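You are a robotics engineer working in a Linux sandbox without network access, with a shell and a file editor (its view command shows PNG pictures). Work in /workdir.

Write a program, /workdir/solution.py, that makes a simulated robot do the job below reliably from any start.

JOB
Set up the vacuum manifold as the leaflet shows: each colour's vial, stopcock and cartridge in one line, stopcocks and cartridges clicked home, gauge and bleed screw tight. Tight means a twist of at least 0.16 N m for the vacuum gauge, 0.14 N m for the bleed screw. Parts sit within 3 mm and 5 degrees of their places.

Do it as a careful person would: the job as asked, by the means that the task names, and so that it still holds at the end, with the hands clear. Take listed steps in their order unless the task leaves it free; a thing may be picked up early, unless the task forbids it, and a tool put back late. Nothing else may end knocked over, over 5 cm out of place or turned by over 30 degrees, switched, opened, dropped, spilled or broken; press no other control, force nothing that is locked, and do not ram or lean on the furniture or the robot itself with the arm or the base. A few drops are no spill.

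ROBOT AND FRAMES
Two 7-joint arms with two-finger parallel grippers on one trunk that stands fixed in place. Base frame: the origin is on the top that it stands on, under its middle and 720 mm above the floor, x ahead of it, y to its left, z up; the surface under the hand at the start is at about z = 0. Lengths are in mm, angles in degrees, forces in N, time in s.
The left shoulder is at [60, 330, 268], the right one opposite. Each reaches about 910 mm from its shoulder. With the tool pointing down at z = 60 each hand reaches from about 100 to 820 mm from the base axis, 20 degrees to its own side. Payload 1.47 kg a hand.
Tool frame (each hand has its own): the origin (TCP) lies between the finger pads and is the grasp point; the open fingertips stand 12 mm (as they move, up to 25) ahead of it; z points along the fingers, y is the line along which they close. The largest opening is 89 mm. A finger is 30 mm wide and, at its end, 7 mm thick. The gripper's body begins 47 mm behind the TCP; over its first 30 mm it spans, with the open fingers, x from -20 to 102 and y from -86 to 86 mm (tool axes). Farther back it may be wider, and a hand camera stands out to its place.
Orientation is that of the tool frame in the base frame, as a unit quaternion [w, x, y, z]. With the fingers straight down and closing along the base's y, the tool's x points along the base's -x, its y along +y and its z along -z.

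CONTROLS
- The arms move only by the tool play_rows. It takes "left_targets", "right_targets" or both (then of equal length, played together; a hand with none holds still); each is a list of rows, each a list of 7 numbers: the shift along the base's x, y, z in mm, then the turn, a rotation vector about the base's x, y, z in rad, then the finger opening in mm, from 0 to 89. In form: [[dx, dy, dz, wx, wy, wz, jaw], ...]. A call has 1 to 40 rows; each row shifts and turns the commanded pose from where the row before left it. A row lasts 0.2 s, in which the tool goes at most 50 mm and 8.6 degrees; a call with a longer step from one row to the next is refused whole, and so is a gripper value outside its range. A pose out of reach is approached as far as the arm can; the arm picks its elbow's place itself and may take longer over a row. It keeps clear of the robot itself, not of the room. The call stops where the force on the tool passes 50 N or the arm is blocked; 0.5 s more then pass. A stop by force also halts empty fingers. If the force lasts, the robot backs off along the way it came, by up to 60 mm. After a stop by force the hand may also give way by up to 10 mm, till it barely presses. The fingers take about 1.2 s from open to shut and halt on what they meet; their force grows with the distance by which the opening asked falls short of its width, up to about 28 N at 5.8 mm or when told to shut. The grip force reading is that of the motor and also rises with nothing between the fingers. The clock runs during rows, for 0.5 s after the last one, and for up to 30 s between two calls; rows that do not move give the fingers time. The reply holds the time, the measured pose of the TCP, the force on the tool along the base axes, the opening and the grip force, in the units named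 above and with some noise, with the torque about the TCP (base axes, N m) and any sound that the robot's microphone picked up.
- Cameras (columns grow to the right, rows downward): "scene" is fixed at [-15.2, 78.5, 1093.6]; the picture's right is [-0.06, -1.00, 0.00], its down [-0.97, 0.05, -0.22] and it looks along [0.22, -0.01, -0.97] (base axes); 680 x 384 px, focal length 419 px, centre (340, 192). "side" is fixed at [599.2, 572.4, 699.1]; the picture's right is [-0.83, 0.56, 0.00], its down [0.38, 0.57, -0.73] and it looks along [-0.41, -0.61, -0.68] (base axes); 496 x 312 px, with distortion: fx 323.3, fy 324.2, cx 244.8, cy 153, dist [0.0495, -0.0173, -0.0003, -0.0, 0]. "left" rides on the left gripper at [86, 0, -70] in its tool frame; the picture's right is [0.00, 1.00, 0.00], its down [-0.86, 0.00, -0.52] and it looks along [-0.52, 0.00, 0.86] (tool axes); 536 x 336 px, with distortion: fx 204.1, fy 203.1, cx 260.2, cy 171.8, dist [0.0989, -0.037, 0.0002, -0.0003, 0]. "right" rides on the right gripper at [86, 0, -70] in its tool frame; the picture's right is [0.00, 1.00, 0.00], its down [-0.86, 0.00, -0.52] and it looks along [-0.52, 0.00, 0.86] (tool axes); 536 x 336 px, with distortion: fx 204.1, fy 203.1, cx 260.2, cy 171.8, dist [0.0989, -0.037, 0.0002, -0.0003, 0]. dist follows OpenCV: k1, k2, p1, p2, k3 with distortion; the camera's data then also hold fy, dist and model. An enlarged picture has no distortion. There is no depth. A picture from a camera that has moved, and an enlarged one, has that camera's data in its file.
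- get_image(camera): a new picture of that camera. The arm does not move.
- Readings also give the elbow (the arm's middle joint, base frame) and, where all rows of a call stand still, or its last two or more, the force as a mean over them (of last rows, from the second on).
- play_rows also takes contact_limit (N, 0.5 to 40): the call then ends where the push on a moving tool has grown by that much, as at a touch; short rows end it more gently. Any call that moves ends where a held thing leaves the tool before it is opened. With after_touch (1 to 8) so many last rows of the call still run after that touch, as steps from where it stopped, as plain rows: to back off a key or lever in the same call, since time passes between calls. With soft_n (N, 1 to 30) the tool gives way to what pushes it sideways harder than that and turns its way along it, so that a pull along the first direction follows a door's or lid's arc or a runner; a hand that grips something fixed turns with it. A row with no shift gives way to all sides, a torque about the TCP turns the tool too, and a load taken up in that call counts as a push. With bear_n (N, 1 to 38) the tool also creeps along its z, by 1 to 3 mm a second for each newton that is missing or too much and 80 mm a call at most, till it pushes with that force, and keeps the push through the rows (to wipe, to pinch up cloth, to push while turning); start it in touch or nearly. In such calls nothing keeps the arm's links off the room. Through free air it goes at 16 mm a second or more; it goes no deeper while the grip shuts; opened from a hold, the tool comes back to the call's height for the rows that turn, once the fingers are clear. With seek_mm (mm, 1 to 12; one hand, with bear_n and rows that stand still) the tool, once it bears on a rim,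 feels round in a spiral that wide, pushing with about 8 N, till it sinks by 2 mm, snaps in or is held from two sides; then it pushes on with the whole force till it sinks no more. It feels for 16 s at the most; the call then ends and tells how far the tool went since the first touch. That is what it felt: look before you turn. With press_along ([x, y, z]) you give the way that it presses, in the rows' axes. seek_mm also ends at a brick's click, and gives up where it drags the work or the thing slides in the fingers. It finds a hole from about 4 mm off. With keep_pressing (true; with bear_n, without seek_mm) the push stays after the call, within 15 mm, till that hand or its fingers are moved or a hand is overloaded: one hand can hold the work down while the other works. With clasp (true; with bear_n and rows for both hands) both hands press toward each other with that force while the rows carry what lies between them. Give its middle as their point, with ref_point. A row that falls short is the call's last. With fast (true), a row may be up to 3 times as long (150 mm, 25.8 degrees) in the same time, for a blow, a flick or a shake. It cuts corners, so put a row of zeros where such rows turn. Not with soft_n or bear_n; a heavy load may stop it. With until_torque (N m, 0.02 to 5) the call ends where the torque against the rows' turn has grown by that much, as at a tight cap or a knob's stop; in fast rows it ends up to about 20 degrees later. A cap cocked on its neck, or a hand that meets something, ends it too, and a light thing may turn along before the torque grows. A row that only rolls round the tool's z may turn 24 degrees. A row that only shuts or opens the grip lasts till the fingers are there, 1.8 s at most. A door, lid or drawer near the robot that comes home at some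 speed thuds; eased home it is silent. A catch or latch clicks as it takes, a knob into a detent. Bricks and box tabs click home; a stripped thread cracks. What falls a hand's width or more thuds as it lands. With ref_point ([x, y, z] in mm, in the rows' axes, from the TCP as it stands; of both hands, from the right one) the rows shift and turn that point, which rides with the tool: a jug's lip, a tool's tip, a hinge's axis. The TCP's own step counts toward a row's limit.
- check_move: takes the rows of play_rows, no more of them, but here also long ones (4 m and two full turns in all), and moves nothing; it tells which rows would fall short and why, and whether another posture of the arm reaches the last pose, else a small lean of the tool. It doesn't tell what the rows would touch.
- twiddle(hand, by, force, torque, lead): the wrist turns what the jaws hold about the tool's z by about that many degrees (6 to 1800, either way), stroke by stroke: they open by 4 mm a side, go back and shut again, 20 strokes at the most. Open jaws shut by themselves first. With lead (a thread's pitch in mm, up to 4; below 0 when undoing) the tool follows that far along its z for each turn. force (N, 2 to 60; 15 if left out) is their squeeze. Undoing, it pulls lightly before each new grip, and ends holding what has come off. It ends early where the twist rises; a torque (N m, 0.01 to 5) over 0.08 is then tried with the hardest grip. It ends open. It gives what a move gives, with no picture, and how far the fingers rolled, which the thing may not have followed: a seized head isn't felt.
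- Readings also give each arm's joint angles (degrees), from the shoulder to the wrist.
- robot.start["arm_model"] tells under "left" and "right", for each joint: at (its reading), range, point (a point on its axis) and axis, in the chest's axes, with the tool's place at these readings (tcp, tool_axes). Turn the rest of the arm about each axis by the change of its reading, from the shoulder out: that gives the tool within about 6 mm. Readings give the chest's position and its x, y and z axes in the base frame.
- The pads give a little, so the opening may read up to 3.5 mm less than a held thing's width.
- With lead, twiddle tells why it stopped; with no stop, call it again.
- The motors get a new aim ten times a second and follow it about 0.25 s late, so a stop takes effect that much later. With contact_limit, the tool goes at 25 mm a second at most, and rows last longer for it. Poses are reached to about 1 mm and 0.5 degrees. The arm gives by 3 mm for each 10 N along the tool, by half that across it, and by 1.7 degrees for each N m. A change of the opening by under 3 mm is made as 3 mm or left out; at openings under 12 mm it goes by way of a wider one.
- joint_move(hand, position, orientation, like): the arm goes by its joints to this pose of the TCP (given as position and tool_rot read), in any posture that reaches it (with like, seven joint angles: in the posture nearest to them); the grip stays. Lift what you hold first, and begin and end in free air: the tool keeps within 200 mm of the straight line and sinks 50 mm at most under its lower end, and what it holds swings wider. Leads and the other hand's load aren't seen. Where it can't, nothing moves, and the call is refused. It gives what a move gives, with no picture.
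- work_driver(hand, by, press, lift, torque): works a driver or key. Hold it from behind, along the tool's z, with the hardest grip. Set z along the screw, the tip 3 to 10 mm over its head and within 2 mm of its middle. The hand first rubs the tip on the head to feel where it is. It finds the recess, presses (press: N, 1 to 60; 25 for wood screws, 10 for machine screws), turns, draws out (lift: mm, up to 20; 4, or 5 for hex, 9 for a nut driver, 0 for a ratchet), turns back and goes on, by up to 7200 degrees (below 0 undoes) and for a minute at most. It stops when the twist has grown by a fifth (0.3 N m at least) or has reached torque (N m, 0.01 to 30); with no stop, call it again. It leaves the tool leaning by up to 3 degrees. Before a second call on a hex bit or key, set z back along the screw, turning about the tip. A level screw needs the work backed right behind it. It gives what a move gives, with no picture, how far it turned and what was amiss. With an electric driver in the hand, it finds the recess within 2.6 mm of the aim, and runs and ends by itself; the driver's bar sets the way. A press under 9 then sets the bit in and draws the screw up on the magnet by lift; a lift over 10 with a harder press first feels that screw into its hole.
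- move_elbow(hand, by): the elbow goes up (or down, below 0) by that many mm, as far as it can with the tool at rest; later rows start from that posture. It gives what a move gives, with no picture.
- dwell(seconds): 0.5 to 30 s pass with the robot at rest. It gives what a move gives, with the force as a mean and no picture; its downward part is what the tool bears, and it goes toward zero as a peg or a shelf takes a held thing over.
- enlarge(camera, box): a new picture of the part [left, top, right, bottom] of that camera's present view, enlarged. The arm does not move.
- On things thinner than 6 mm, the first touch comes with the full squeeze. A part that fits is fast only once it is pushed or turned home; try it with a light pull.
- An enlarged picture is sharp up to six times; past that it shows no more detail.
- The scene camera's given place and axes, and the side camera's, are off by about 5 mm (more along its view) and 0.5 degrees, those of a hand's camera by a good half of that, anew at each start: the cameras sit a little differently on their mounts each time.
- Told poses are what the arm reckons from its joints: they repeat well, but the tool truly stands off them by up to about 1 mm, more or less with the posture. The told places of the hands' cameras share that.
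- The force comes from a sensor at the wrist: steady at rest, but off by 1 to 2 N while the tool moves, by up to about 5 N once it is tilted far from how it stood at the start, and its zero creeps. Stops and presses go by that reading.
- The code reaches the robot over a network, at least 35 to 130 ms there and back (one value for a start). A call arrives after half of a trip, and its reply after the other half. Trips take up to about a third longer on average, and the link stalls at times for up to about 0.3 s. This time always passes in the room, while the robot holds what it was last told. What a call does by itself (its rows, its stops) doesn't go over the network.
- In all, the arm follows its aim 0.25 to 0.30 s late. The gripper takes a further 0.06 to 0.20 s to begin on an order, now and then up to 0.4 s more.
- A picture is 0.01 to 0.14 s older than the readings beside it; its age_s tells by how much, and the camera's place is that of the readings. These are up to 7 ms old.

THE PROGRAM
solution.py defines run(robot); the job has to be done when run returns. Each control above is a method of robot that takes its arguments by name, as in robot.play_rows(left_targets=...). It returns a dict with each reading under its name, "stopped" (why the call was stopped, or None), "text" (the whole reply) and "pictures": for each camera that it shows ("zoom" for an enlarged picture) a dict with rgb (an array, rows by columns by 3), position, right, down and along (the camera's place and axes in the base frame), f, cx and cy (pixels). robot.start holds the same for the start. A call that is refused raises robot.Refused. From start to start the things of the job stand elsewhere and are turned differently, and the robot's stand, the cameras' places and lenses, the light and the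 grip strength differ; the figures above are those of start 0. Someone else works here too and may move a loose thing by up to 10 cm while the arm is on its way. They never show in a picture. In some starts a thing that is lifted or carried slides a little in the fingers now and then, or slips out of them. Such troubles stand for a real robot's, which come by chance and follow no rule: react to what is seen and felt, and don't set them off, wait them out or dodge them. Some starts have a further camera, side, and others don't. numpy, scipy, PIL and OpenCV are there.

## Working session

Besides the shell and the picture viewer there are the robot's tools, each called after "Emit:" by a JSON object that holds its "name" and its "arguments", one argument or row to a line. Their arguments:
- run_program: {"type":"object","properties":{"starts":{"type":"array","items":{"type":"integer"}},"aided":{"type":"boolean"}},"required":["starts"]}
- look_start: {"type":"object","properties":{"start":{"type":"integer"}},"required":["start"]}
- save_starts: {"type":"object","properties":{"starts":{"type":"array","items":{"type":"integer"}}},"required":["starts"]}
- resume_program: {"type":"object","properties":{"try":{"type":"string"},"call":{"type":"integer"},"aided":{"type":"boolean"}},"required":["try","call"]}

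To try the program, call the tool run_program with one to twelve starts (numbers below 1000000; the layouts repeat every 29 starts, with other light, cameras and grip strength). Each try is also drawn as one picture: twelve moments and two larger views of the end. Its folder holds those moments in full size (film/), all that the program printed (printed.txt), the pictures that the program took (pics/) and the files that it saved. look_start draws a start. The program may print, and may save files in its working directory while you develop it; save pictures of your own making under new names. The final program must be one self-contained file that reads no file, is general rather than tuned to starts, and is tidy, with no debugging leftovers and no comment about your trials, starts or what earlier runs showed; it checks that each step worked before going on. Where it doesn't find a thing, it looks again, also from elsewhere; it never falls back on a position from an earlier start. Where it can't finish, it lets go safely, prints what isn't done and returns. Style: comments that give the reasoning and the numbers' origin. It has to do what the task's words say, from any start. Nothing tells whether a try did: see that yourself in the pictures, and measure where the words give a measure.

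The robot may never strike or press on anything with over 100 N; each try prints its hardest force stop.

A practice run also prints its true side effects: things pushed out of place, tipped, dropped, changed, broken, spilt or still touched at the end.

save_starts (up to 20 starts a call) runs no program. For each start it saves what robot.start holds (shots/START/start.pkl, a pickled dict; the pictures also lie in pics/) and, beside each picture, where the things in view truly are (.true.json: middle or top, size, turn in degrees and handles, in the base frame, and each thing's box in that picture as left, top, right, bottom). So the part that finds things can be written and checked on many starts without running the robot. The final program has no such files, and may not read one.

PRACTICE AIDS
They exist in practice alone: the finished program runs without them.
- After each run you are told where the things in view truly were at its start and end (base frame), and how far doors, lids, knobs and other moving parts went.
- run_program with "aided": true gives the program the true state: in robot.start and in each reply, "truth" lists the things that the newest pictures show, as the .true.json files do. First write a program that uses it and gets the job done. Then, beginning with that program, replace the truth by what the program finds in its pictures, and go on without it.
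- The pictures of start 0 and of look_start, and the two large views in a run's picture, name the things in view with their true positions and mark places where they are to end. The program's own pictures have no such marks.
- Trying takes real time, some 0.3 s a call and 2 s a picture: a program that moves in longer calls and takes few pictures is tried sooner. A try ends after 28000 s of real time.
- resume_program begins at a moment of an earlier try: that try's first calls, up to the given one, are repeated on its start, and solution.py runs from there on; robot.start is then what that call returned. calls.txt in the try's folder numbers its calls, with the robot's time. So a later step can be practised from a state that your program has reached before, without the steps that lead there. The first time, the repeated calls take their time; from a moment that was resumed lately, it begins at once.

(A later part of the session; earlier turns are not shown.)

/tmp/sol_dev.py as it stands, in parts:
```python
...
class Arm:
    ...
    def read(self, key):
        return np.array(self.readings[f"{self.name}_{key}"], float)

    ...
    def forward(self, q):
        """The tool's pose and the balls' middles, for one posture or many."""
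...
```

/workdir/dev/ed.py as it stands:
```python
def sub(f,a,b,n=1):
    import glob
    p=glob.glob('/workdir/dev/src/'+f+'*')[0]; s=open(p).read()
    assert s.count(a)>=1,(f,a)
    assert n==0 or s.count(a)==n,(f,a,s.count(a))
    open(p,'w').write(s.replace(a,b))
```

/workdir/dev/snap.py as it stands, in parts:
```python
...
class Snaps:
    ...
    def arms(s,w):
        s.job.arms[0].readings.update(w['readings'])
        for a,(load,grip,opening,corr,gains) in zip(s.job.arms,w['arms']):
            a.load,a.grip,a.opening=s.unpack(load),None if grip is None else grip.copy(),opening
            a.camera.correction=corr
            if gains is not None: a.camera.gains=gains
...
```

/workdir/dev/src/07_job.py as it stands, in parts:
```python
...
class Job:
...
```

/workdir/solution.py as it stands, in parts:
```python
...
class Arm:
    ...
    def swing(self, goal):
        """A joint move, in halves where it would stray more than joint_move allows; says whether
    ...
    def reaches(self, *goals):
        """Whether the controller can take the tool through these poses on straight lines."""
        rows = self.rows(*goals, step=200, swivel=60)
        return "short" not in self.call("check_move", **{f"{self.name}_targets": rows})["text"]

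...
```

```bash
cd /workdir && grep -h "REFUSED" runs/021_*/log.txt runs/02[2-6]_*/log.txt | cut -c1-230 | awk 'NR%3==0' | head -60; grep -c REFUSED runs/021_*/log.txt runs/026_*/log.txt; grep -n -i "refus" runs/026_start140/calls.txt | head -5; sed -n 40,60p runs/026_start140/calls.txt | cut -c1-250
```

```text
REFUSED right [64.0, 22.0, -2.0, 99.0, 1.0, 59.0, 151.0] [71.0, 21.0, 4.0, 99.0, -2.0, 61.0, 136.0] [206.8, 215.34, 178.21] [0.0, 0.0, -1.0] other [52.0, -11.0, 12.0, 100.0, 2.0, 91.0, -116.0]
REFUSED right [72.0, 17.0, 4.0, 108.0, -25.0, 63.0, 118.0] [71.0, 21.0, 4.0, 99.0, -2.0, 61.0, 136.0] [206.8, 215.34, 178.21] [0.0, 0.0, -1.0] other [52.0, -11.0, 12.0, 100.0, 2.0, 91.0, -116.0]
REFUSED right [72.0, 17.0, 4.0, 108.0, -25.0, 63.0, 118.0] [71.0, 21.0, 4.0, 99.0, -2.0, 61.0, 136.0] [206.8, 215.34, 178.21] [0.0, 0.0, -1.0] other [52.0, -11.0, 12.0, 100.0, 2.0, 91.0, -116.0]
REFUSED left [-24.0, -45.0, 25.0, 144.0, -162.0, -79.0, 13.0] [-37.0, -44.0, 7.0, 147.0, -92.0, -12.0, 77.0] [477.59, 239.89, 445.0] [0.91, -0.33, -0.25] other [-52.0, -11.0, -12.0, 100.0, -2.0, 91.0, 116.0]
REFUSED left [-24.0, -45.0, 25.0, 144.0, -162.0, -79.0, 13.0] [-19.0, -36.0, 25.0, 139.0, -78.0, -1.0, 79.0] [528.41, 477.63, 454.64] [0.97, -0.01, -0.25] other [-52.0, -11.0, -12.0, 100.0, -2.0, 91.0, 116.0]
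REFUSED left [-35.0, -44.0, 6.0, 148.0, -93.0, -12.0, -12.0] [-28.0, -19.0, 5.0, 137.0, 2.0, 62.0, -24.0] [402.21, 188.09, 225.07] [0.0, -0.0, -1.0] other [-52.0, -11.0, -12.0, 100.0, -2.0, 91.0, 116.0]
REFUSED left [-36.0, -44.0, 6.0, 147.0, -93.0, -12.0, -12.0] [-34.0, -25.0, -3.0, 147.0, -1.0, 58.0, -126.0] [324.25, 130.84, 194.6] [0.0, 0.0, -1.0] other [-52.0, -11.0, -12.0, 100.0, -2.0, 91.0, 116.0]
REFUSED left [-36.0, -44.0, 6.0, 147.0, -93.0, -12.0, -12.0] [-23.0, -21.0, 4.0, 134.0, -4.0, 74.0, -96.0] [372.33, 204.93, 245.22] [-0.14, -0.04, -0.99] other [-52.0, -11.0, -12.0, 100.0, -2.0, 91.0, 116.0]
REFUSED left [-36.0, -44.0, 6.0, 147.0, -93.0, -12.0, -12.0] [-50.0, -44.0, -10.0, 151.0, -21.0, 54.0, 51.0] [190.82, 13.16, 275.8] [0.02, -0.37, -0.93] other [-52.0, -11.0, -12.0, 100.0, -2.0, 91.0, 116.0]
REFUSED left [-36.0, -44.0, 6.0, 147.0, -93.0, -12.0, -12.0] [-15.0, -28.0, 26.0, 134.0, 6.0, 76.0, 56.0] [379.64, 404.48, 265.51] [-0.06, -0.12, -0.99] other [-52.0, -11.0, -12.0, 100.0, -2.0, 91.0, 116.0]
REFUSED left [-36.0, -44.0, 6.0, 147.0, -93.0, -12.0, -12.0] [-67.0, -19.0, 8.0, 146.0, 3.0, 53.0, 118.0] [238.4, 27.1, 173.1] [0.0, -0.0, -1.0] other [-52.0, -11.0, -12.0, 100.0, -2.0, 91.0, 116.0]
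REFUSED left [-36.0, -44.0, 6.0, 147.0, -93.0, -12.0, -12.0] [-56.0, -28.0, 4.0, 146.0, -46.0, 17.0, 24.0] [350.84, -46.74, 337.61] [0.26, -0.74, -0.62] other [-52.0, -11.0, -12.0, 100.0, -2.0, 91.0, 116.0]
REFUSED left [-36.0, -44.0, 6.0, 147.0, -93.0, -12.0, -12.0] [-59.0, -39.0, 1.0, 139.0, -48.0, 35.0, 19.0] [242.82, -71.42, 449.89] [0.02, -0.85, -0.52] other [-52.0, -11.0, -12.0, 100.0, -2.0, 91.0, 116.0]
REFUSED left [-36.0, -44.0, 6.0, 147.0, -93.0, -12.0, -12.0] [-50.0, -25.0, -1.0, 140.0, -47.0, 21.0, 3.0] [362.22, -63.65, 367.29] [0.27, -0.75, -0.61] other [-52.0, -11.0, -12.0, 100.0, -2.0, 91.0, 116.0]
REFUSED left [-36.0, -44.0, 6.0, 147.0, -93.0, -12.0, -12.0] [-49.0, -26.0, 6.0, 139.0, -48.0, 25.0, 17.0] [398.84, -24.35, 365.22] [0.28, -0.74, -0.61] other [-52.0, -11.0, -12.0, 100.0, -2.0, 91.0, 116.0]
runs/021_start102/log.txt:0
runs/021_start104/log.txt:0
runs/021_start109/log.txt:0
runs/021_start110/log.txt:0
runs/021_start111/log.txt:0
runs/021_start113/log.txt:0
runs/021_start114/log.txt:0
runs/021_start115/log.txt:0
runs/021_start87/log.txt:0
runs/021_start90/log.txt:0
runs/021_start92/log.txt:0
runs/021_start99/log.txt:0
runs/026_start116/log.txt:0
runs/026_start117/log.txt:10
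runs/026_start118/log.txt:0
runs/026_start120/log.txt:0
runs/026_start122/log.txt:0
runs/026_start128/log.txt:0
runs/026_start136/log.txt:0
runs/026_start137/log.txt:0
runs/026_start140/log.txt:35
runs/026_start142/log.txt:0
runs/026_start143/log.txt:0
runs/026_start144/log.txt:0
40 45.0 s enlarge
41 49.6 s joint_move
42 49.8 s enlarge
43 52.0 s joint_move
44 52.1 s enlarge
45 54.7 s joint_move
46 54.8 s enlarge
47 87.1 s joint_move
48 87.3 s enlarge
49 89.3 s joint_move
50 89.5 s enlarge
51 121.3 s play_rows
52 123.9 s joint_move
53 126.4 s joint_move
54 126.5 s check_move
55 127.8 s play_rows
56 127.9 s enlarge
57 128.8 s play_rows
58 133.1 s play_rows
59 134.6 s play_rows
60 138.0 s play_rows
```

```bash
cd /workdir && sed -n 60,72p runs/026_start140/calls.txt | cut -c1-200; sed -n 146,152p runs/026_start140/log.txt | cut -c1-200; cat dev/build.py; grep -h "refused" runs/*/printed.txt runs/*/log.txt | cut -c1-260 | sort | uniq -c | sort -rn | head
```

```text
60 138.0 s play_rows
61 140.4 s joint_move
62 143.2 s joint_move
63 146.8 s play_rows
64 150.0 s joint_move
65 152.3 s play_rows
66 155.9 s play_rows
67 159.5 s play_rows
68 163.4 s play_rows
69 167.5 s play_rows
70 170.5 s check_move
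71 174.4 s play_rows
72 176.4 s joint_move
REFUSED left [-36.0, -44.0, 6.0, 147.0, -93.0, -12.0, -12.0] [-67.0, -19.0, 7.0, 146.0, 3.0, 53.0, 28.0] [238.06, 26.94, 173.1] [-0.0, 0.0, -1.0] other [-52.0, -11.0, -12.0, 100.0, -2.0, 91.0, 116.0]
REFUSED left [-36.0, -44.0, 6.0, 147.0, -93.0, -12.0, -12.0] [-53.0, -36.0, 4.0, 142.0, -46.0, 29.0, 4.0] [325.0, -41.46, 410.37] [0.19, -0.81, -0.55] other [-52.0, -11.0, -12.0, 100.0, -2.0, 91.0, 11
REFUSED left [-36.0, -44.0, 6.0, 147.0, -93.0, -12.0, -12.0] [-49.0, -26.0, 6.0, 139.0, -48.0, 25.0, 17.0] [398.84, -24.35, 365.22] [0.28, -0.74, -0.61] other [-52.0, -11.0, -12.0, 100.0, -2.0, 91.0, 
   . 174.4 #106 l play_  [398.4, -24.4, 365.3] F [2.6, 1.4, -0.5] gap 16.1 ['head pan, tilt: [10.6, 61.9]']
   . 176.4 #107 l joint {'dq': 2.8} [264.9, -0.6, 184.0] F [0.7, 0.3, 0.4] gap 16.1 ['head pan, tilt: [10.6, 61.9]']
   . 177.9 #108 l joint {'dq': 3.1} [159.6, -30.6, 142.8] F [0.6, 0.5, 0.0] gap 16.1 ['head pan, tilt: [10.6, 61.9]']
   . 178.9 #110 l play_  [159.8, -28.9, 142.6] F [0.6, 0.4, -0.2] gap 16.1 ['head pan, tilt: [10.6, 61.9]']
"""build.py [final] [extra files...] -> /workdir/solution.py"""
import sys,glob,re
def source(final=False,extra=(),upto=None):
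    out=[]
    for f in sorted(glob.glob('/workdir/dev/src/*.py'))+list(extra):
        if upto and f.split('/')[-1][:2].isdigit() and int(f.split('/')[-1][:2])>upto: continue
        out.append(open(f).read())
    s=''.join(out)
    if final:
        s=re.sub(r'(?ms)^[ ]*# DEV<.*?# DEV>\n','',s)
        s=re.sub(r'(?m)^.*# DEV$\n','',s)
        s=re.sub(r'\n{4,}','\n\n\n',s).rstrip()+'\n'
    return s
def load(upto=None):
    import types
    src=source(upto=upto); open('/tmp/sol_dev.py','w').write(src)
    m=types.ModuleType('sol'); exec(compile(src,'/tmp/sol_dev.py','exec'),m.__dict__); return m
if __name__=='__main__':
    a=sys.argv[1:]; final='final' in a
    open('/workdir/solution.py','w').write(source(final,[x for x in a if x!='final']))
     41 go_and_see joint_move was refused: it found no way there; nothing moved
     41 SETBACK joint_move was refused: it found no way there; nothing moved
      8 joint_move was refused: it found no way there; nothing moved
      2 @4 NOWAY joint_move was refused: it found no way there; nothing moved
      2 @3 NOWAY joint_move was refused: it found no way there; nothing moved
      2 @2 NOWAY joint_move was refused: it found no way there; nothing moved
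      1 @99 NOWAY joint_move was refused: it found no way there; nothing moved
      1 @9 NOWAY joint_move was refused: it found no way there; nothing moved
      1 @79 NOWAY joint_move was refused: it found no way there; nothing moved
      1 @75 NOWAY joint_move was refused: it found no way there; nothing moved
```

```bash
cd /workdir && cat > /tmp/x1.py <<'EOF'

def run(robot):
    job = Job(robot)
    arm = job.arms[0]
    q0 = arm.joints
    print(np.degrees(q0).round(1))
    def go(q, tag):
        t = arm.forward(q)[0]
        try:
            r = robot.joint_move(hand='left', position=t[:3,3].tolist(), orientation=np.roll(Rotation.from_matrix(t[:3,:3]).as_quat(),1).tolist(), like=(np.degrees(q)*arm.signs).tolist())
            arm.readings.update(r)
            print(tag, 'ok', np.degrees(arm.joints).round(), t[:3,3].round()); return True
        except robot.Refused as e:
            print(tag, 'REFUSED', t[:3,3].round(), str(e)[:150]); return False
    for k, d in [(0,5),(0,-5),(1,8),(3,-8),(4,12),(4,25),(4,45),(5,12),(5,25),(5,45),(5,70),(6,40)]:
        q = q0.copy(); q[k] += np.radians(d)
        if go(q, (k+1,d)): go(q0, 'back')
    goal = np.radians([-49.0, -26.0, 6.0, 139.0, -48.0, 25.0, 17.0])
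    for f in (1, 0.75, 0.5, 0.25):
        if go(q0 + f*(goal-q0), f): go(q0, 'back')
EOF
python dev/build.py /tmp/x1.py
```

```text
(no output)
```

Emit:
{"name": "resume_program", "arguments": {
  "try": "026_start140",
  "call": 64
}}

```text
start 140: the program crashed; ended at 147 s after 0 calls; force stops 0; side effects: sp vial yellow is still touched; picture: runs/027_start140/film.png
truly, at the start (base frame, mm): manifold lid middle [256.0, 520.0, 19.0], turned -179.0 degrees; red collection vial middle [270.0, 376.0, 42.0], turned -107.0 degrees; yellow collection vial middle [182.0, 402.0, 42.0], turned -107.0 degrees; green collection vial middle [314.0, 362.0, 42.0], turned -107.0 degrees; blue collection vial middle [226.0, 389.0, 42.0], turned -107.0 degrees; vacuum gauge middle [163.0, 137.0, 19.0], turned -122.0 degrees; bleed screw middle [167.0, -106.0, 15.0], turned -80.0 degrees; red stopcock middle [469.0, -202.0, 5.0], turned -161.0 degrees; yellow stopcock middle [451.0, 32.0, 6.0], turned 83.0 degrees; green stopcock middle [431.0, -114.0, 6.0], turned 25.0 degrees; blue stopcock middle [205.0, -213.0, 6.0], turned -130.0 degrees; red cartridge middle [427.0, 161.0, 9.0], turned -128.0 degrees; yellow cartridge middle [546.0, -137.0, 9.0], turned 109.0 degrees; green cartridge middle [242.0, 44.0, 9.0], turned -144.0 degrees; blue cartridge middle [321.0, -346.0, 9.0], turned -66.0 degrees; leaflet middle [592.0, 159.0, 133.0], turned -93.0 degrees
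truly, at the end (base frame, mm): manifold lid middle [256.0, 520.0, 19.0], turned -179.0 degrees; red collection vial middle [270.0, 376.0, 42.0], turned -107.0 degrees; yellow collection vial middle [518.0, 228.0, 433.0], turned -142.0 degrees; green collection vial middle [314.0, 362.0, 42.0], turned -107.0 degrees; blue collection vial middle [226.0, 389.0, 42.0], turned -107.0 degrees; vacuum gauge middle [163.0, 137.0, 19.0], turned -122.0 degrees; bleed screw middle [167.0, -106.0, 15.0], turned -80.0 degrees; red stopcock middle [469.0, -202.0, 5.0], turned -161.0 degrees; yellow stopcock middle [451.0, 32.0, 6.0], turned 83.0 degrees; green stopcock middle [431.0, -114.0, 6.0], turned 25.0 degrees; blue stopcock middle [205.0, -213.0, 6.0], turned -130.0 degrees; red cartridge middle [427.0, 161.0, 9.0], turned -128.0 degrees; yellow cartridge middle [546.0, -137.0, 9.0], turned 109.0 degrees; green cartridge middle [242.0, 44.0, 9.0], turned -144.0 degrees; blue cartridge middle [321.0, -346.0, 9.0], turned -66.0 degrees; pump head middle [320.0, -650.0, 62.0], turned -90.0 degrees
Traceback (most recent call last):
  File "solution.py", line 2346, in run
    job = Job(robot)
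  File "solution.py", line 1891, in __init__
    self.arms = left, right = [Arm(robot, name, room, readings) for name in ("left", "right")]
                               ~~~^^^^^^^^^^^^^^^^^^^^^^^^^^^^^
  File "solution.py", line 680, in __init__
    self.camera = Camera(self, robot.start["pictures"][name])
                               ~~~~~~~~~~~~~~~~~~~~~~~^^^^^^
KeyError: 'left'
```

```bash
cd /workdir && python - <<'EOF'
s=open('/tmp/x1.py').read()
s=s.replace("    job = Job(robot)\n","    for n in ('left','right'): robot.start.setdefault('pictures',{})[n]=robot.get_image(camera=n)['pictures'][n]\n    job = Job(robot)\n")
open('/tmp/x1.py','w').write(s)
EOF
python dev/build.py /tmp/x1.py
```

```text
(no output)
```

Emit:
{"name": "resume_program", "arguments": {
  "try": "026_start140",
  "call": 64
}}

```text
start 140: the program ran to its end; ended at 186 s after 32 calls; force stops 0; side effects: sp vial yellow is still touched; picture: runs/028_start140/film.png
truly, at the start (base frame, mm): manifold lid middle [256.0, 520.0, 19.0], turned -179.0 degrees; red collection vial middle [270.0, 376.0, 42.0], turned -107.0 degrees; yellow collection vial middle [182.0, 402.0, 42.0], turned -107.0 degrees; green collection vial middle [314.0, 362.0, 42.0], turned -107.0 degrees; blue collection vial middle [226.0, 389.0, 42.0], turned -107.0 degrees; vacuum gauge middle [163.0, 137.0, 19.0], turned -122.0 degrees; bleed screw middle [167.0, -106.0, 15.0], turned -80.0 degrees; red stopcock middle [469.0, -202.0, 5.0], turned -161.0 degrees; yellow stopcock middle [451.0, 32.0, 6.0], turned 83.0 degrees; green stopcock middle [431.0, -114.0, 6.0], turned 25.0 degrees; blue stopcock middle [205.0, -213.0, 6.0], turned -130.0 degrees; red cartridge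 middle [427.0, 161.0, 9.0], turned -128.0 degrees; yellow cartridge middle [546.0, -137.0, 9.0], turned 109.0 degrees; green cartridge middle [242.0, 44.0, 9.0], turned -144.0 degrees; blue cartridge middle [321.0, -346.0, 9.0], turned -66.0 degrees; leaflet middle [592.0, 159.0, 133.0], turned -93.0 degrees
truly, at the end (base frame, mm): manifold lid middle [256.0, 520.0, 19.0], turned -179.0 degrees; red collection vial middle [270.0, 376.0, 42.0], turned -107.0 degrees; yellow collection vial middle [518.0, 228.0, 431.0], turned -141.0 degrees; green collection vial middle [314.0, 362.0, 42.0], turned -107.0 degrees; blue collection vial middle [226.0, 389.0, 42.0], turned -107.0 degrees; vacuum gauge middle [163.0, 137.0, 19.0], turned -122.0 degrees; bleed screw middle [167.0, -106.0, 15.0], turned -80.0 degrees; red stopcock middle [469.0, -202.0, 5.0], turned -161.0 degrees; yellow stopcock middle [451.0, 32.0, 6.0], turned 83.0 degrees; green stopcock middle [431.0, -114.0, 6.0], turned 25.0 degrees; blue stopcock middle [205.0, -213.0, 6.0], turned -130.0 degrees; red cartridge middle [427.0, 161.0, 9.0], turned -128.0 degrees; yellow cartridge middle [546.0, -137.0, 9.0], turned 109.0 degrees; green cartridge middle [242.0, 44.0, 9.0], turned -144.0 degrees; blue cartridge middle [321.0, -346.0, 9.0], turned -66.0 degrees; pump head middle [320.0, -650.0, 62.0], turned -90.0 degrees
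[-33.3 -44.2   4.7 147.4 -94.2 -11.  -11.6]
(1, 5) ok [-28. -44.   4. 147. -95. -10. -10.] [482. 279. 443.]
back ok [-32. -44.   4. 147. -96. -10. -10.] [476. 242. 443.]
(1, -5) ok [-38. -44.   4. 148. -94. -11. -12.] [467. 206. 443.]
back ok [-33. -44.   5. 148. -93. -11. -13.] [476. 242. 443.]
(2, 8) ok [-34. -36.   5. 148. -93. -11. -13.] [493. 231. 386.]
back ok [-32. -44.   4. 148. -92. -10. -14.] [476. 242. 443.]
(4, -8) ok [-32. -44.   4. 140. -90. -10. -16.] [481. 244. 523.]
back ok [-33. -44.   5. 148. -93. -11. -12.] [476. 242. 443.]
(5, 12) ok [-33. -44.   5. 147. -86. -11.  -8.] [482. 240. 468.]
back ok [-34. -44.   5. 148. -92. -11. -14.] [476. 242. 443.]
(5, 25) ok [-32. -44.   4. 147. -70. -10. -12.] [484. 232. 494.]
back ok [-33. -45.   4. 149. -90. -11. -16.] [476. 242. 443.]
(5, 45) ok [-34. -44.   5. 147. -51. -12. -10.] [482. 211. 531.]
back ok [-33. -44.   4. 148. -92. -11. -15.] [476. 242. 443.]
(6, 12) ok [-31. -44.   3. 147. -96.   2. -11.] [469. 189. 445.]
back ok [-33. -44.   5. 148. -94. -11. -12.] [476. 242. 443.]
(6, 25) ok [-32. -44.   4. 148. -94.  15. -12.] [450. 134. 450.]
back ok [-34. -44.   5. 148. -92. -11. -13.] [476. 242. 443.]
(6, 45) ok [-32. -44.   4. 147. -94.  34. -12.] [398.  62. 464.]
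back ok [-33. -44.   5. 148. -93. -11. -12.] [476. 242. 443.]
(6, 70) ok [-33. -44.   4. 147. -94.  59. -12.] [305.   5. 489.]
back ok [-33. -44.   4. 147. -96. -11. -10.] [476. 242. 443.]
(7, 40) ok [-33. -45.   5. 149. -88. -11.  22.] [476. 242. 443.]
back ok [-33. -44.   4. 147. -95. -11. -11.] [476. 242. 443.]
1 REFUSED [400. -24. 370.] it found no way there; nothing moved
0.75 REFUSED [440.  24. 410.] it found no way there; nothing moved
0.5 ok [-41. -35.   5. 143. -72.   7.   4.] [468.  90. 437.]
back ok [-33. -44.   4. 148. -94. -11. -12.] [476. 242. 443.]
0.25 ok [-36. -40.   4. 145. -84.  -1.  -4.] [481. 165. 448.]
back ok [-34. -44.   5. 147. -95. -12. -11.] [476. 242. 443.]
```

```bash
cd /workdir && python - <<'EOF'
import sys; sys.path.insert(0,'dev')
from ed import sub
sub('04','''            # Joint moves keep farther from the robot than rows do. Rows leave the elbow to the
            # controller, so they serve only for a short way.
''','''            # What is refused whole often goes piece by piece. Rows go nearer to the robot than
            # joint moves, but leave the elbow to the controller, so they serve only for a short way.
''')
sub('04','''            if span > self.SHORT or not self.reaches(*way[1:]):
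                return False
''','''            if span > self.SHORT:
                return self.swing((start + goal) / 2) and self.swing(goal)
            if not self.reaches(*way[1:]):
                return False
''')
EOF
python dev/build.py && python -c "
import ast;ast.parse(open('/workdir/solution.py').read())"; cat dev/src/05_scout.py
```

```text
# ---------------------------------------------------------------------------------------------
# Finding things
# ---------------------------------------------------------------------------------------------

BENCH = ((-60, 700), (-760, 820))       # the part of the bench that the arms can reach, x and y
SURE = 0.5                              # a fit to the wrong patch seldom meets half its edges
IN_RING = 0.37                          # an empty ring meets under a third of a vial's


def turned_copies(pose, axis, angles, about=(0, 0, 0)):
    """The pose turned by each angle round an axis in the base frame, through a point of its own."""
    pivot = place(pose, about)
    return [frame(pivot) @ frame(axes=turn(axis, a)) @ frame(-pivot) @ pose for a in angles]


class Scout:
    """Keeps the room's things up to date from the hand cameras."""

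    def __init__(self, room, arms):
        self.room, self.arms = room, arms
        self.tank = Thing("tank", TANK)
        self.holders = [Thing("fittings holder", FITTINGS_HOLDER), Thing("vial holder", VIAL_HOLDER)]
        self.leaflets = [Thing("leaflet", LEAFLET) for _ in range(2)]
        self.wall = Thing("wall", Shape(Solid((0, 300), (-1500, 1500), (0, 1500))))
        self.lid = Part("lid")
        self.parts = ([Part(kind, c) for kind in ("vial", "stopcock", "cartridge") for c in COLOURS]
                      + [Part("gauge"), Part("bleed")])
        self.home = set()       # the parts that have been set in
        room.things += [self.wall, self.tank, self.lid, *self.holders, *self.leaflets, *self.parts]

    def loose(self):
        return [p for p in self.parts if p not in self.home and all(p is not a.load for a in self.arms)]

    def seat(self, part, spin):
        """The part's pose when it is home."""
        return self.tank.pose @ frame(part.line + part.seat * Z, turn(Z, spin))

    def screens(self):
        """What is known well enough to count on its hiding what lies behind it."""
        return [t for t in dict.fromkeys((self.tank, self.lid, *self.holders, *self.home)) if t.pose is not None]

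    # -- in pictures

    def find_line(self, thing, views):
        """The tank or the lid, from any two of its coloured places at the right distance."""
        floors = [0] if thing is self.tank else [LID_HEIGHT] if thing in self.home else [0, LID_HEIGHT + 3]
        found = []
        for view, floor in itertools.product(views, floors):
            heights = dict.fromkeys(COLOURS, RING_HEIGHT if thing is self.tank else floor + PORT_HEIGHT - 4)
            for part in self.home if thing is self.tank or floor else ():       # these stand on its places
                if part.colour:
                    heights[part.colour] = max(heights[part.colour], part.seat + part.spot)
            spots = [(LINE[c], view.at_height(ray, heights[c]) * (1, 1, 0)) for c in COLOURS for ray in view.patches(c)]
            poses = []
            for (a, p), (b, q) in itertools.combinations(spots, 2):
                if a[0] < b[0] and abs(norm(q - p) / (b[0] - a[0]) - 1) < 0.15:
                    axes = axes_along(Z, q - p)
                    poses.append(frame(((p + q) - axes @ (a + b)) / 2 + floor * Z, axes))
            found += [fit([view], thing.shape, pose, LEVEL, screens=self.home) for pose in poses[:40]]
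        score, pose = max(found, key=lambda f: f[0], default=(0, None))
        note('find_line', thing.name, score, pose)  # DEV
        return pose if score > 0.4 else None

    def find_furniture(self, views):
        """The leaflets by their bright lower edges, the fittings holder by its outline."""
        holder, feet, plates = self.holders[0], [], []
        foot = Solid((-1, 1), (-210, 210), (0, 0))
        for view in views:
            for pose in view.outlines(foot, "white", ((380, 800), (-1150, 750)), 4, range(-12, 13, 2), 6,
                                      lambda normal: normal[0] < 0):
                face = pose @ frame(axes=turn(Z, -90) @ turn(X, LEAFLET_SLOPE))
                along = [shifted(face, face[:3, 0] * k) for k in range(-120, 121, 15)]
                feet.append(fit([view], LEAFLET, along, LEVEL, reaches=(10, 8, 5, 3))[1])
            for pose in view.outlines(holder.shape.solids[0], "dark", BENCH, 4, range(0, 180, 5), 4):
                plates += turned_copies(pose, Z, (0, 90, 180, 270))
        feet = [fit(views, LEAFLET, pose, LEVEL, reaches=(8, 5, 3)) for pose in feet]
        for leaflet in self.leaflets:
            score, pose = max(feet, key=lambda f: f[0], default=(0, None))
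            if score > 0.08:
                leaflet.pose = pose
                feet = [f for f in feet if abs(f[1][1, 3] - pose[1, 3]) > 400]
            note('leaflet', score, pose)  # DEV
        # The leaflets are tents, 193 mm deep, that stand against the wall.
        self.wall.pose = frame(X * (min([t.pose[0, 3] for t in self.leaflets if t.pose is not None] + [510]) + 180))
        if plates:
            score, pose = fit(views, holder.shape, plates, LEVEL, reaches=(8, 8, 5, 3, 2))
            holder.pose = pose if score > 0.25 else holder.pose
            note('holder', score, pose)  # DEV

    def floors(self, view, ray):
        """The heights that a part seen along this ray may rest on; none if the ray ends out of
        reach, on a leaflet, on the wall or on the robot."""
        way = np.linspace(view.eye, view.at_height(ray, 12), 100)
        if min(norm((way[-1] - arm.shoulder)[:2]) for arm in self.arms) > 760:
            return []
        for thing in self.leaflets + self.room.things[:5]:
            if thing.pose is not None and thing.distance(way).min() < -4:
                return []
        tops = [(self.holders[0], 16), (self.holders[1], 25), (self.tank, RING_HEIGHT), (self.lid, 14)]
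        heights = [(t, t.pose[2, 3] + top) for t, top in tops if t.pose is not None]
        return [0] + [h for t, h in heights if t.distance(view.at_height(ray, h - 2)) < 0]

    def resting(self, part, spot_at, floors):
        """For each way to rest, the poses to try; spot_at gives the spot's place for its height."""
        for (axes, height), floor in itertools.product(part.rests, floors):
            if floor + height >= 0:
                spot = floor + height + axes[2, 2] * part.spot
                if abs(axes[2, 2]) < 0.9 or part.kind == "stopcock":
                    yield [frame(spot_at(spot) - part.spot * a[:, 2], a)
                           for a in (turn(Z, yaw) @ axes for yaw in range(0, 360, 30))]
                else:       # seen from above, a patch's middle tells its height only roughly
                    yield [frame([*spot_at(spot + k)[:2], floor + height], axes) for k in (-9, -3, 3, 9)]

    def rays(self, part, view):
        """Rays to whatever might be this part."""
        if part.colour:
            return view.patches(part.colour)
        corners = [view.at_height(view.ray(c), 0)[:2] for c in itertools.product(*zip((0, 0), view.size))]
        area = np.clip(np.array([np.min(corners, 0), np.max(corners, 0)]).T, *np.array(BENCH).T[..., None])
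        if np.diff(area).min() < 50:
            return []
        top = part.shape.solids[-1]
        rounds = view.outlines(top, "any", area, 1.25, count=int(np.prod(np.diff(area)) / 5e4) + 4)
        rays = [unit(place(pose, top.middle) - view.eye) for pose in rounds]
        if part.kind == "gauge":    # on its side it shows its brass stem, 20 mm from the drum's middle
            rays += [unit(view.at_height(ray, 20) + turn(Z, yaw) @ X * 20 - view.eye)
                     for ray in view.patches("yellow") for yaw in range(0, 360, 30)
                     if feature(view.sample(view.pixel(view.at_height(ray, 20) + turn(Z, yaw) @ X * 17)[None, None]),
                                "dark") > feature(np.median(view.rgb[::8, ::8], (0, 1)), "dark") + 3]
        return rays

    def sightings(self, part, views):
        """Where the part may rest, best first: a merit, the pose, and the line of sight to it."""
        found = []
        for k, view in enumerate(views):
            for ray in self.rays(part, view):
                for poses in self.resting(part, lambda height: view.at_height(ray, height), self.floors(view, ray)):
                    score, pose = fit([view], part.shape, poses, LEVEL, reaches=(6, 5, 3, 1.5))
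                    found.append((score, pose, k))
        rated = []
        for score, pose, k in found:
            # Only the right way to rest puts the part in the same place in another view too.
            spot = place(pose, part.spot * Z)
            support = max([s for s, other, j in found if j != k and norm(place(other, part.spot * Z) - spot) < 7] + [0])
            rated.append((score + 0.5 * support, pose,
                          spot + np.arange(-60, 200, 3.0)[:, None] * unit(views[k].eye - spot)))
        best = []
        for sighting in sorted(rated, key=lambda r: -r[0]):
            if len(best) < 8 and all(norm(place(sighting[1] - b[1], part.shape.middle)) > 20 for b in best):
                best.append(sighting)
        return best

    def find_leads(self, parts, views):
        """Give each part the likeliest resting poses that the views suggest, best first.

        A patch in a picture is one thing only, so parts that look alike are sought together, and
        the part with the clearest lead claims its patch first.
        """
        rivals = {p: self.sightings(p, views) for p in self.loose() if p.colour in [q.colour for q in parts]}
        taken = self.accounted_for(*rivals)
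        while rivals:
            ranked = {part: sorted([(merit - 0.5 * any(self.explains(t, part, way) for t in taken), pose)
                                    for merit, pose, way in seen] + [(0, None)] * 2, key=lambda r: -r[0])
                      for part, seen in rivals.items()}
            part = max(ranked, key=lambda p: 2 * ranked[p][0][0] - ranked[p][1][0])
            part.leads = [pose for merit, pose in ranked[part][:3] if merit > 0.3]
            taken += [Thing(part.name, part.shape, pose) for pose in part.leads[:1]]
            note('leads', part.name, [(round(float(m), 2), place(p, part.shape.middle).round().tolist()) for m, p in ranked[part][:3] if p is not None])  # DEV
            del rivals[part]

    def accounted_for(self, *sought):
        """The things whose places are known, and which might be taken for those that are sought."""
        things = (self.tank, self.lid, *self.parts, *(arm.base for arm in self.arms))
        return [t for t in things if t.pose is not None and t not in sought]

    @staticmethod
    def explains(thing, part, way):
        """Whether this line of sight meets the thing where it might be mistaken for the part."""
        if norm(way - thing.middle).min() > thing.shape.radius + 5:
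            return False
        local = place(inverse(thing.pose), way)
        return any(s.distance(local).min() < 3 for s in thing.shape.solids
                   if not part.colour or s.look == part.colour)

    def spots(self, part, views):
        """Where the part's spot may be: where both views' rays meet, or where either sees it rest."""
        if not part.colour:
            return [place(s[1], part.spot * Z) for view in views for s in self.sightings(part, [view])[:2]]
        (a, b), found = views, []
        for u, v in itertools.product(a.patches(part.colour), b.patches(part.colour)):
            (s, t), *_ = np.linalg.lstsq(np.c_[u, -v], b.eye - a.eye, rcond=None)
            spot = (a.eye + s * u + b.eye + t * v) / 2
            if norm(a.eye + s * u - spot) < 4 and -5 < spot[2] < 200:
                found.append(spot)
        return found

    def fit_at(self, part, spot, views):
        """The score and the pose of the part with its spot about here, however it lies."""
        slants = [turn(Z, yaw) @ turn(X, slope) for slope in range(0, 181, 30)
                  for yaw in range(0, 360, 30 if slope % 180 else 360)]
        rolls = range(0, 360, 60 if part.kind == "stopcock" else 360)
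        poses = [frame(spot - axes[:, 2] * part.spot, axes @ turn(Z, roll)) for axes in slants for roll in rolls]
        screens = self.screens()
        score, pose = fit(views, part.shape, poses, screens=screens)
        if place(pose, part.skin)[:, 2].min() < -4:     # nothing lies in the bench
            score = 0
        else:
            spot = place(pose, part.spot * Z)
        # A plain rest, where it agrees, is the more exact: the bench's height is known.
        floors = self.floors(views[0], unit(spot - views[0].eye)) or [0]
        poses = sum(self.resting(part, lambda height: np.r_[spot[:2], height], floors), [])
        rest_score, rest = fit(views, part.shape, poses, LEVEL, screens=screens)
        note('  fit_at', part.name, score, pose, rest_score, rest)  # DEV
        agrees = angle(rest[:3, 2], pose[:3, 2]) < 12 and norm(place(rest, part.spot * Z) - spot) < 3.5
        if agrees or rest_score > score - 0.06:
            return max(score, rest_score), rest
        if part.kind == "stopcock":
            # A lever that is out of sight would suit any picture, but it can't be in the bench.
            rolled = [p for p in turned_copies(pose, pose[:3, 2], range(0, 360, 15))
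                      if place(p, (11, 0, 16))[2] > 1]
            pose = fit(views, part.shape, rolled or [pose], screens=screens, reaches=(2, 2, 1.2))[1]
        return score, pose

    def fit_in_ring(self, vial, views):
        """The score and the pose of a vial in its ring, about which it can lean by 10 degrees."""
        seat = self.seat(vial, 0)
        poses = [seat] + [turned_copies(seat, turn(Z, yaw) @ X, [7], vial.shape.middle)[0] for yaw in range(0, 360, 60)]
        score, pose = fit(views, vial.shape, poses, (0.7, 0.7, 0.5, 8, 8, 1), screens=self.screens(), reaches=(3, 3, 2, 1.2))
        note('in_ring', vial.name, score, pose, error(vial, pose))  # DEV
        return score, pose

    def locate(self, part, views):
        """The part's pose from two views; None unless it suits them better than any look-alike."""
        rivals = [p for p in self.loose() if p is not part and p.colour == part.colour]
        known = self.accounted_for(part, *rivals)
        found = []
        for spot in self.spots(part, views):
            score, pose = self.fit_at(part, spot, views)
            ways = [spot + np.arange(-15, 15, 3.0)[:, None] * unit(v.eye - spot) for v in views]
            twice = any(all(self.explains(t, part, way) for way in ways) for t in known)
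            found.append((score - 0.2 * twice, score, pose, spot))
        found.sort(key=lambda f: -f[0])
        sure = SURE + 0.1 * (part.kind == "bleed")      # any edge at all may pass for one of bare steel
        for merit, score, pose, spot in found:
            others = [self.fit_at(rival, spot, views)[0] for rival in rivals] if merit > sure else []
            note('locate', part.name, merit, pose, 'rivals', np.array(others), error(part, pose))  # DEV
            if merit > sure and score > max(others, default=0):
< truncated lines 249-282 >
...  slope, c, axes = np.zeros((len(points), len(spreads))), 6 * cameras.index(view.camera), view.pose[:3, :3]
                slope[:, c:c + 6] = -np.c_[across @ axes, np.cross(points - view.eye, across) @ axes]
                slope[:, 12:15] = np.c_[across[:, :2], np.cross(points - tank.middle, across)[:, 2]]
                slope[:, own] = across
                weight = sure ** 2 / (1 + (offset / (2 * step)) ** 2) ** 2 / (2 * step) ** 2
                normal += slope.T @ (weight[:, None] * slope)
                pull += slope.T @ (weight * offset)
            move = np.linalg.solve(normal, pull)
            total += move
            for camera, m in zip(cameras, move[:12].reshape(2, 6)):
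                camera.correction = camera.correction @ frame(m[:3], Rotation.from_rotvec(m[3:]).as_matrix())
            tank.pose = frame(tank.pose[:3, 3] + (*move[12:14], 0), turn(Z, np.degrees(move[14])) @ tank.pose[:3, :3])
        note('calib', total[:3], np.degrees(total[3:6]), total[6:9], np.degrees(total[9:12]), tank.pose, total[15:])  # DEV

    # -- with the arms

    def go_and_see(self, arm, point, wish=lambda tool, sight: 0, through=(), reach=260, slant=25):
        """Bring the arm's camera to where it sees the point well; says whether it could.

        wish adds a cost for a tool pose and for the line from the point to the camera, which is
        best slant degrees off the upright. The point stays within 32 degrees of the tool's z, where
        the fingers never hide it.
        """
        options, now = [], arm.pose
        for yaw, lean, inward, aside in itertools.product(range(0, 360, 30), (0, 22, -18, -36), (6, 32), (-25, 0, 25)):
            axes = pointing_down(yaw, lean)
            sight = -axes @ unit([-np.tan(np.radians(inward)), np.tan(np.radians(aside)), 1])
            tool = frame(point + reach * sight - axes @ CAMERA_PLACE, axes)
            cost = wish(tool, sight) + abs(lean) / 50 + abs(angle(sight, Z) - slant) / 40
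            if cost < np.inf and angle(sight, Z) < slant + 23:
                effort = norm(tool[:3, 3] - now[:3, 3]) / 500 + angle(axes[:, 0], now[:3, 0]) / 150
                options.append((cost + effort, cost, tool, sight))
        usable, outline = [], arm.outline()
        for _, cost, tool, sight in sorted(options, key=lambda o: o[0]):
            way = point + np.arange(20, reach, 10.0)[:, None] * sight
            sight_gap, points = self.room.distance(way, through).min(), place(tool, outline)
            if sight_gap > 2 and points[:, 2].min() > 110 and self.room.distance(points, (arm.load,)).min() > 18:
                q = arm.posture(tool)
                if q is not None:
                    cost += max(22 - sight_gap, 0) / 6 + arm.strain(q) + 0.4 * np.abs(q - arm.joints).max()
                    usable.append((cost, q, way))
            if len(usable) == 24:
                break
        for _, q, way in sorted(usable, key=lambda u: u[0])[:4]:
            try:
                if arm.other.clearance_from(way) < 70 and not arm.other.load:
                    arm.other.park()
                arm.travel(q)
                return True
            except NoWay:
                continue
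        return False

    def overview(self, arm, y, yaw):
        """A wide view from over the leaflet's height; the camera looks across the bench's middle."""
        toward_camera = pointing_down(yaw)[:, 0]
        for draw in (0, 0.3, 0.6):      # nearer to the easy spot in front of the arm, if need be
            spot = (1 - draw) * (np.array([350, y, 435]) + 80 * toward_camera) + draw * (arm.shoulder + (340, 0, 160))
            q = arm.posture(frame(spot, pointing_down(yaw)))
            if q is not None:
                try:
                    if arm.other.clearance_from(spot[None]) < 250 and not arm.other.load:
                        arm.other.park()
                    arm.travel(q)
                    break
                except NoWay:
                    continue
        return arm.camera.panorama()

    def overviews(self, round_, arms=None):
        """Two wide views by each free hand. Each round takes them from other places."""
        middle = 0 if self.tank.pose is None else self.tank.pose[1, 3] - 55
        spread, yaws = ((240, (180, 0)), (400, (150, 30)), (120, (230, 310)))[round_ % 3]
        return [self.overview(arm, middle + arm.side * spread, yaw)
                for yaw in yaws for arm in arms or self.arms if not arm.load]

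    def survey(self):
        """Find everything and calibrate the cameras; says whether the tank was found."""
        views = []
        for round_ in range(3):
            views += self.overviews(round_)
            self.tank.pose = self.find_line(self.tank, views)
            if self.tank.pose is not None:
                break
        else:
            return False
        self.find_furniture(views)
        self.lid.pose = self.find_line(self.lid, views)
        close, rings = [], place(self.tank.pose, (0, -6, RING_HEIGHT))
        for arm in self.arms:
            # A camera's offset turns with the hand, so it shows between views of unlike heading.
            headings = [X, -X]
            for _ in range(4):
                def new_heading(tool, sight):
                    steep = abs(sight @ self.tank.pose[:3, 1]) < 0.35      # over the long walls
                    return 2 * (not steep) - min(angle(tool[:3, 0], h) for h in headings) / 15
                if self.go_and_see(arm, rings, new_heading, (self.tank,), 230):
                    close.append(arm.camera.look(rings, 190))
                    headings.append(arm.pose[:3, 0])
        self.calibrate(views + close)
        self.find_furniture(views)
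        self.lid.pose = self.find_line(self.lid, views)
        self.take_stock(views)
        return True

    def take_stock(self, views):
        """Put each loose part where the wide views suggest, and the vials' holder under them."""
        self.find_leads(self.loose(), views)
        for part in self.loose():
            part.pose = part.leads[0] if part.leads else None
        feet = [p.pose[:3, 3] for p in self.loose() if p.kind == "vial" and p.pose is not None and p.pose[2, 2] > 0.9]
        if len(feet) > 1:
            holder, axes = self.holders[1], axes_along(Z, np.linalg.svd(feet - np.mean(feet, 0))[2][0])
            poses = [frame(np.mean(feet, 0) * (1, 1, 0) + k * axes[:, 0], axes) for k in (0, -23, 23)]
            holder.pose = max((fit([v], holder.shape, poses, LEVEL) for v in views), key=lambda f: f[0])[1]
            note('vial holder', holder.pose, poses[0])  # DEV

    def close_views(self, arm, point, through, span=150):
        """Two views of a point, at least 28 degrees apart so that they tell its height."""
        views = []

        def apart(tool, sight):
            return np.inf if any(angle(sight, v.eye - point) < 28 for v in views) else 0

        for _ in range(2):
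            for eye in (arm, arm.other):
                if not eye.load and self.go_and_see(eye, point, apart, through):
                    views.append(eye.camera.look(point, span))
                    break
        return views

    def examine(self, part, arm):
        """Find the part exactly: where it was last, then round there, then on the whole bench."""
        for round_ in range(4):
            guesses = ([part.pose] if part.pose is not None else []) + part.leads
            visited = []
            while guesses and len(visited) < 4:
                part.pose, part.leads = guesses.pop(0), []
                point = part.middle
                if any(norm(point - v) < 25 for v in visited):
                    continue
                visited.append(point)
                views = self.close_views(arm, point, (part,), 260 if part is self.lid else 150)
                if len(views) < 2:
                    continue
                pose = self.find_line(part, views) if part is self.lid else self.locate(part, views)
                if pose is not None:
                    part.pose, part.leads = pose, []
                    self.check_neighbours(part, views)
                    return
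                # It may have been moved by a hand's width or have rolled, so look wider from here.
                guesses = part.leads + self.guesses(part, [views[-1].camera.panorama()]) + guesses
            part.pose = None
            if round_ < 3:
                part.leads = self.guesses(part, self.overviews(round_))
        raise Setback(f"the {part.name} can't be found")

    def guesses(self, part, views):
        if part is self.lid:
            return [pose for pose in [self.find_line(part, views)] if pose is not None]
        self.find_leads([part], views)
        return part.leads[:2]

    def check_neighbours(self, part, views):
        """The fingers pass within millimetres of what lies next to the part, so refit that too."""
        for thing in self.loose() + self.holders:
            if thing is part or thing.pose is None or thing.distance(part.middle) > part.shape.radius + 45:
                continue
            if thing in self.holders:
                self.track(thing, views, (3, 3, 0.05, 0.05, 0.05, 1), 0.25)
            elif all(v.shows(thing.middle) for v in views):
                pose = self.locate(thing, views)
                thing.pose = thing.pose if pose is None else pose


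    # -- the manifold, and what a hand holds

    @property
    def top(self):
        return self.lid if self.lid in self.home else self.tank

    def sight_manifold(self, view):
        """The pose of the tank, or of the lid once that is on, if it is about where it was; or None."""
        # What has been clicked onto the lid hides its ports, but shows its place just as well.
        fitted = [p for p in self.home if p.kind in ("stopcock", "cartridge")]
        solids = [s.moved(p.line + (p.seat - LID_HEIGHT) * Z) for p in fitted for s in p.shape.solids if s.round]
        whole = Thing(self.top.name, Shape(*self.top.shape.solids, *solids), self.top.pose)
        screens = [t for t in self.screens() if t is not self.top and t not in fitted]
        return whole.pose if self.track(whole, [view], least=0.35, screens=screens) else None

    def follow(self, arm, point):
        """Correct the manifold's pose from where the arm is; it is loose, and may have been moved."""
        top, before, start = self.top, self.top.pose, arm.pose
        seen = self.sight_manifold(arm.camera.look(point, 170))
        if seen is not None:
            top.pose = seen
        else:
            for round_ in range(3):
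                top.pose = self.find_line(top, self.overviews(round_, [arm.other]))
                if top.pose is not None:
                    break
            arm.other.park()
            if top.pose is None:
                top.pose = before
                raise Setback(f"the {top.name} can't be found")
            if norm(place(top.pose @ inverse(before), point) - point) < 3:
                top.pose = before       # which was seen from nearer
        self.tank.pose = levelled(top.pose, 0)
        for part in self.home:
            part.pose = self.seat(part, part.spins[0])
        if norm(place(top.pose @ inverse(before), point) - point) > 8 or norm(arm.pose - start).max() > 3:
            raise Moved("the manifold has moved")

    def fit_grip(self, arm, views):
        """Correct the held part's pose in the hand; gives how far its ends were off, or None.

        Between flat pads it can only slide along them and swivel about the line of closing. One
        view tells little along its own line of sight, so that way it is then left as it is.
        """
        part, tool = arm.load, arm.pose
        pose = tool @ arm.grip
        axes = axes_along(views[0].eye - place(pose, part.shape.middle), tool[:3, 1])
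        single = len(views) == 1 and part is not self.lid
        stray = np.array((1, 6, 0.2, 10, 1, 1) if single else (1.5, 6, 6, 10, 3, 3))
        poses = [shifted(p, k * axes[:, 1]) for k in (0, -5, 5)
                 for p in turned_copies(pose, tool[:3, 1], (0, -12, 12, -25, 25), part.stem + part.length * Z)]
        screens = self.screens()
        score, found = fit(views, part.shape, pose, stray * (1, 1, 1, 0.3, 1, 1), axes, screens, (3, 2, 1.2))
        other_score, other = fit(views, part.shape, poses, stray, axes, screens)
        if other_score > score + 0.08:
            score, found = other_score, other
        if len(views) > 1:      # the two arms' errors differ, so the hand that is to act has the last word
            found = fit(views[:1], part.shape, found, (2, 2, 0.2, 1, 1, 1), axes, screens, (3, 2, 1.2))[1]
        if part.kind == "stopcock":
            found = self.fit_lever(part, found, views)
        if len(part.spins) > 1:     # a round part shows no turn about its axis
            found = frame(found[:3, 3], axes_along(found[:3, 2], pose[:3, 0]))
        ends = np.array([(0, 0, 0), (0, 0, part.length)])
        note('fit_grip', part.name, len(views), score, 'tip,top moved', place(inverse(tool) @ found, ends) - place(arm.grip, ends), 'grip', inverse(tool) @ found, error(part, found))  # DEV
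        if score < 0.33:
            return None
        arm.grip = inverse(tool) @ found
        return norm(place(found, ends) - place(pose, ends)).max()

    def fit_lever(self, stopcock, pose, views):
        """The pose put right in its turn about the stopcock's axis, which only the lever shows."""
        poses = turned_copies(pose, pose[:3, 2], sorted(range(-48, 49, 4), key=abs))
        for shape, play in ((LEVER, 0.05), (stopcock.shape, 0.5)):
            poses = fit(views, shape, poses, (play,) * 5 + (5,), pose[:3, :3], self.screens(), (1.2, 1.2))[1]
        return poses

    def look_at_load(self, eye, arm):
        return eye.camera.look(place(arm.pose @ arm.grip, arm.load.shape.middle), 2 * arm.load.shape.radius + 45)

    def check_grip(self, arm):
        """See how the part sits in the hand. If it has slid, the other camera gives the depth."""
        own = self.look_at_load(arm, arm)
        moved = self.fit_grip(arm, [own])
        if moved is None or (moved > 2 and arm.load is not self.lid):
            point = place(arm.pose @ arm.grip, 6 * Z)

            def from_behind(tool, sight):
                """Square to the own camera's sight, and between the fingers."""
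                hidden = hand_shape(arm.gap)[0].distance(
                    place(inverse(arm.pose), point + np.arange(5, 200, 5)[:, None] * sight)).min() < 2
                return np.inf if hidden else 3 * (abs(sight @ unit(own.eye - point)) + abs(sight @ arm.pose[:3, 1]))

            if self.go_and_see(arm.other, point, from_behind, reach=290, slant=50):
                moved = self.fit_grip(arm, [self.look_at_load(eye, arm) for eye in (arm, arm.other)])
                arm.other.park()
        if moved is None:
            raise Setback(f"the {arm.load.name} isn't seen in the hand")
```

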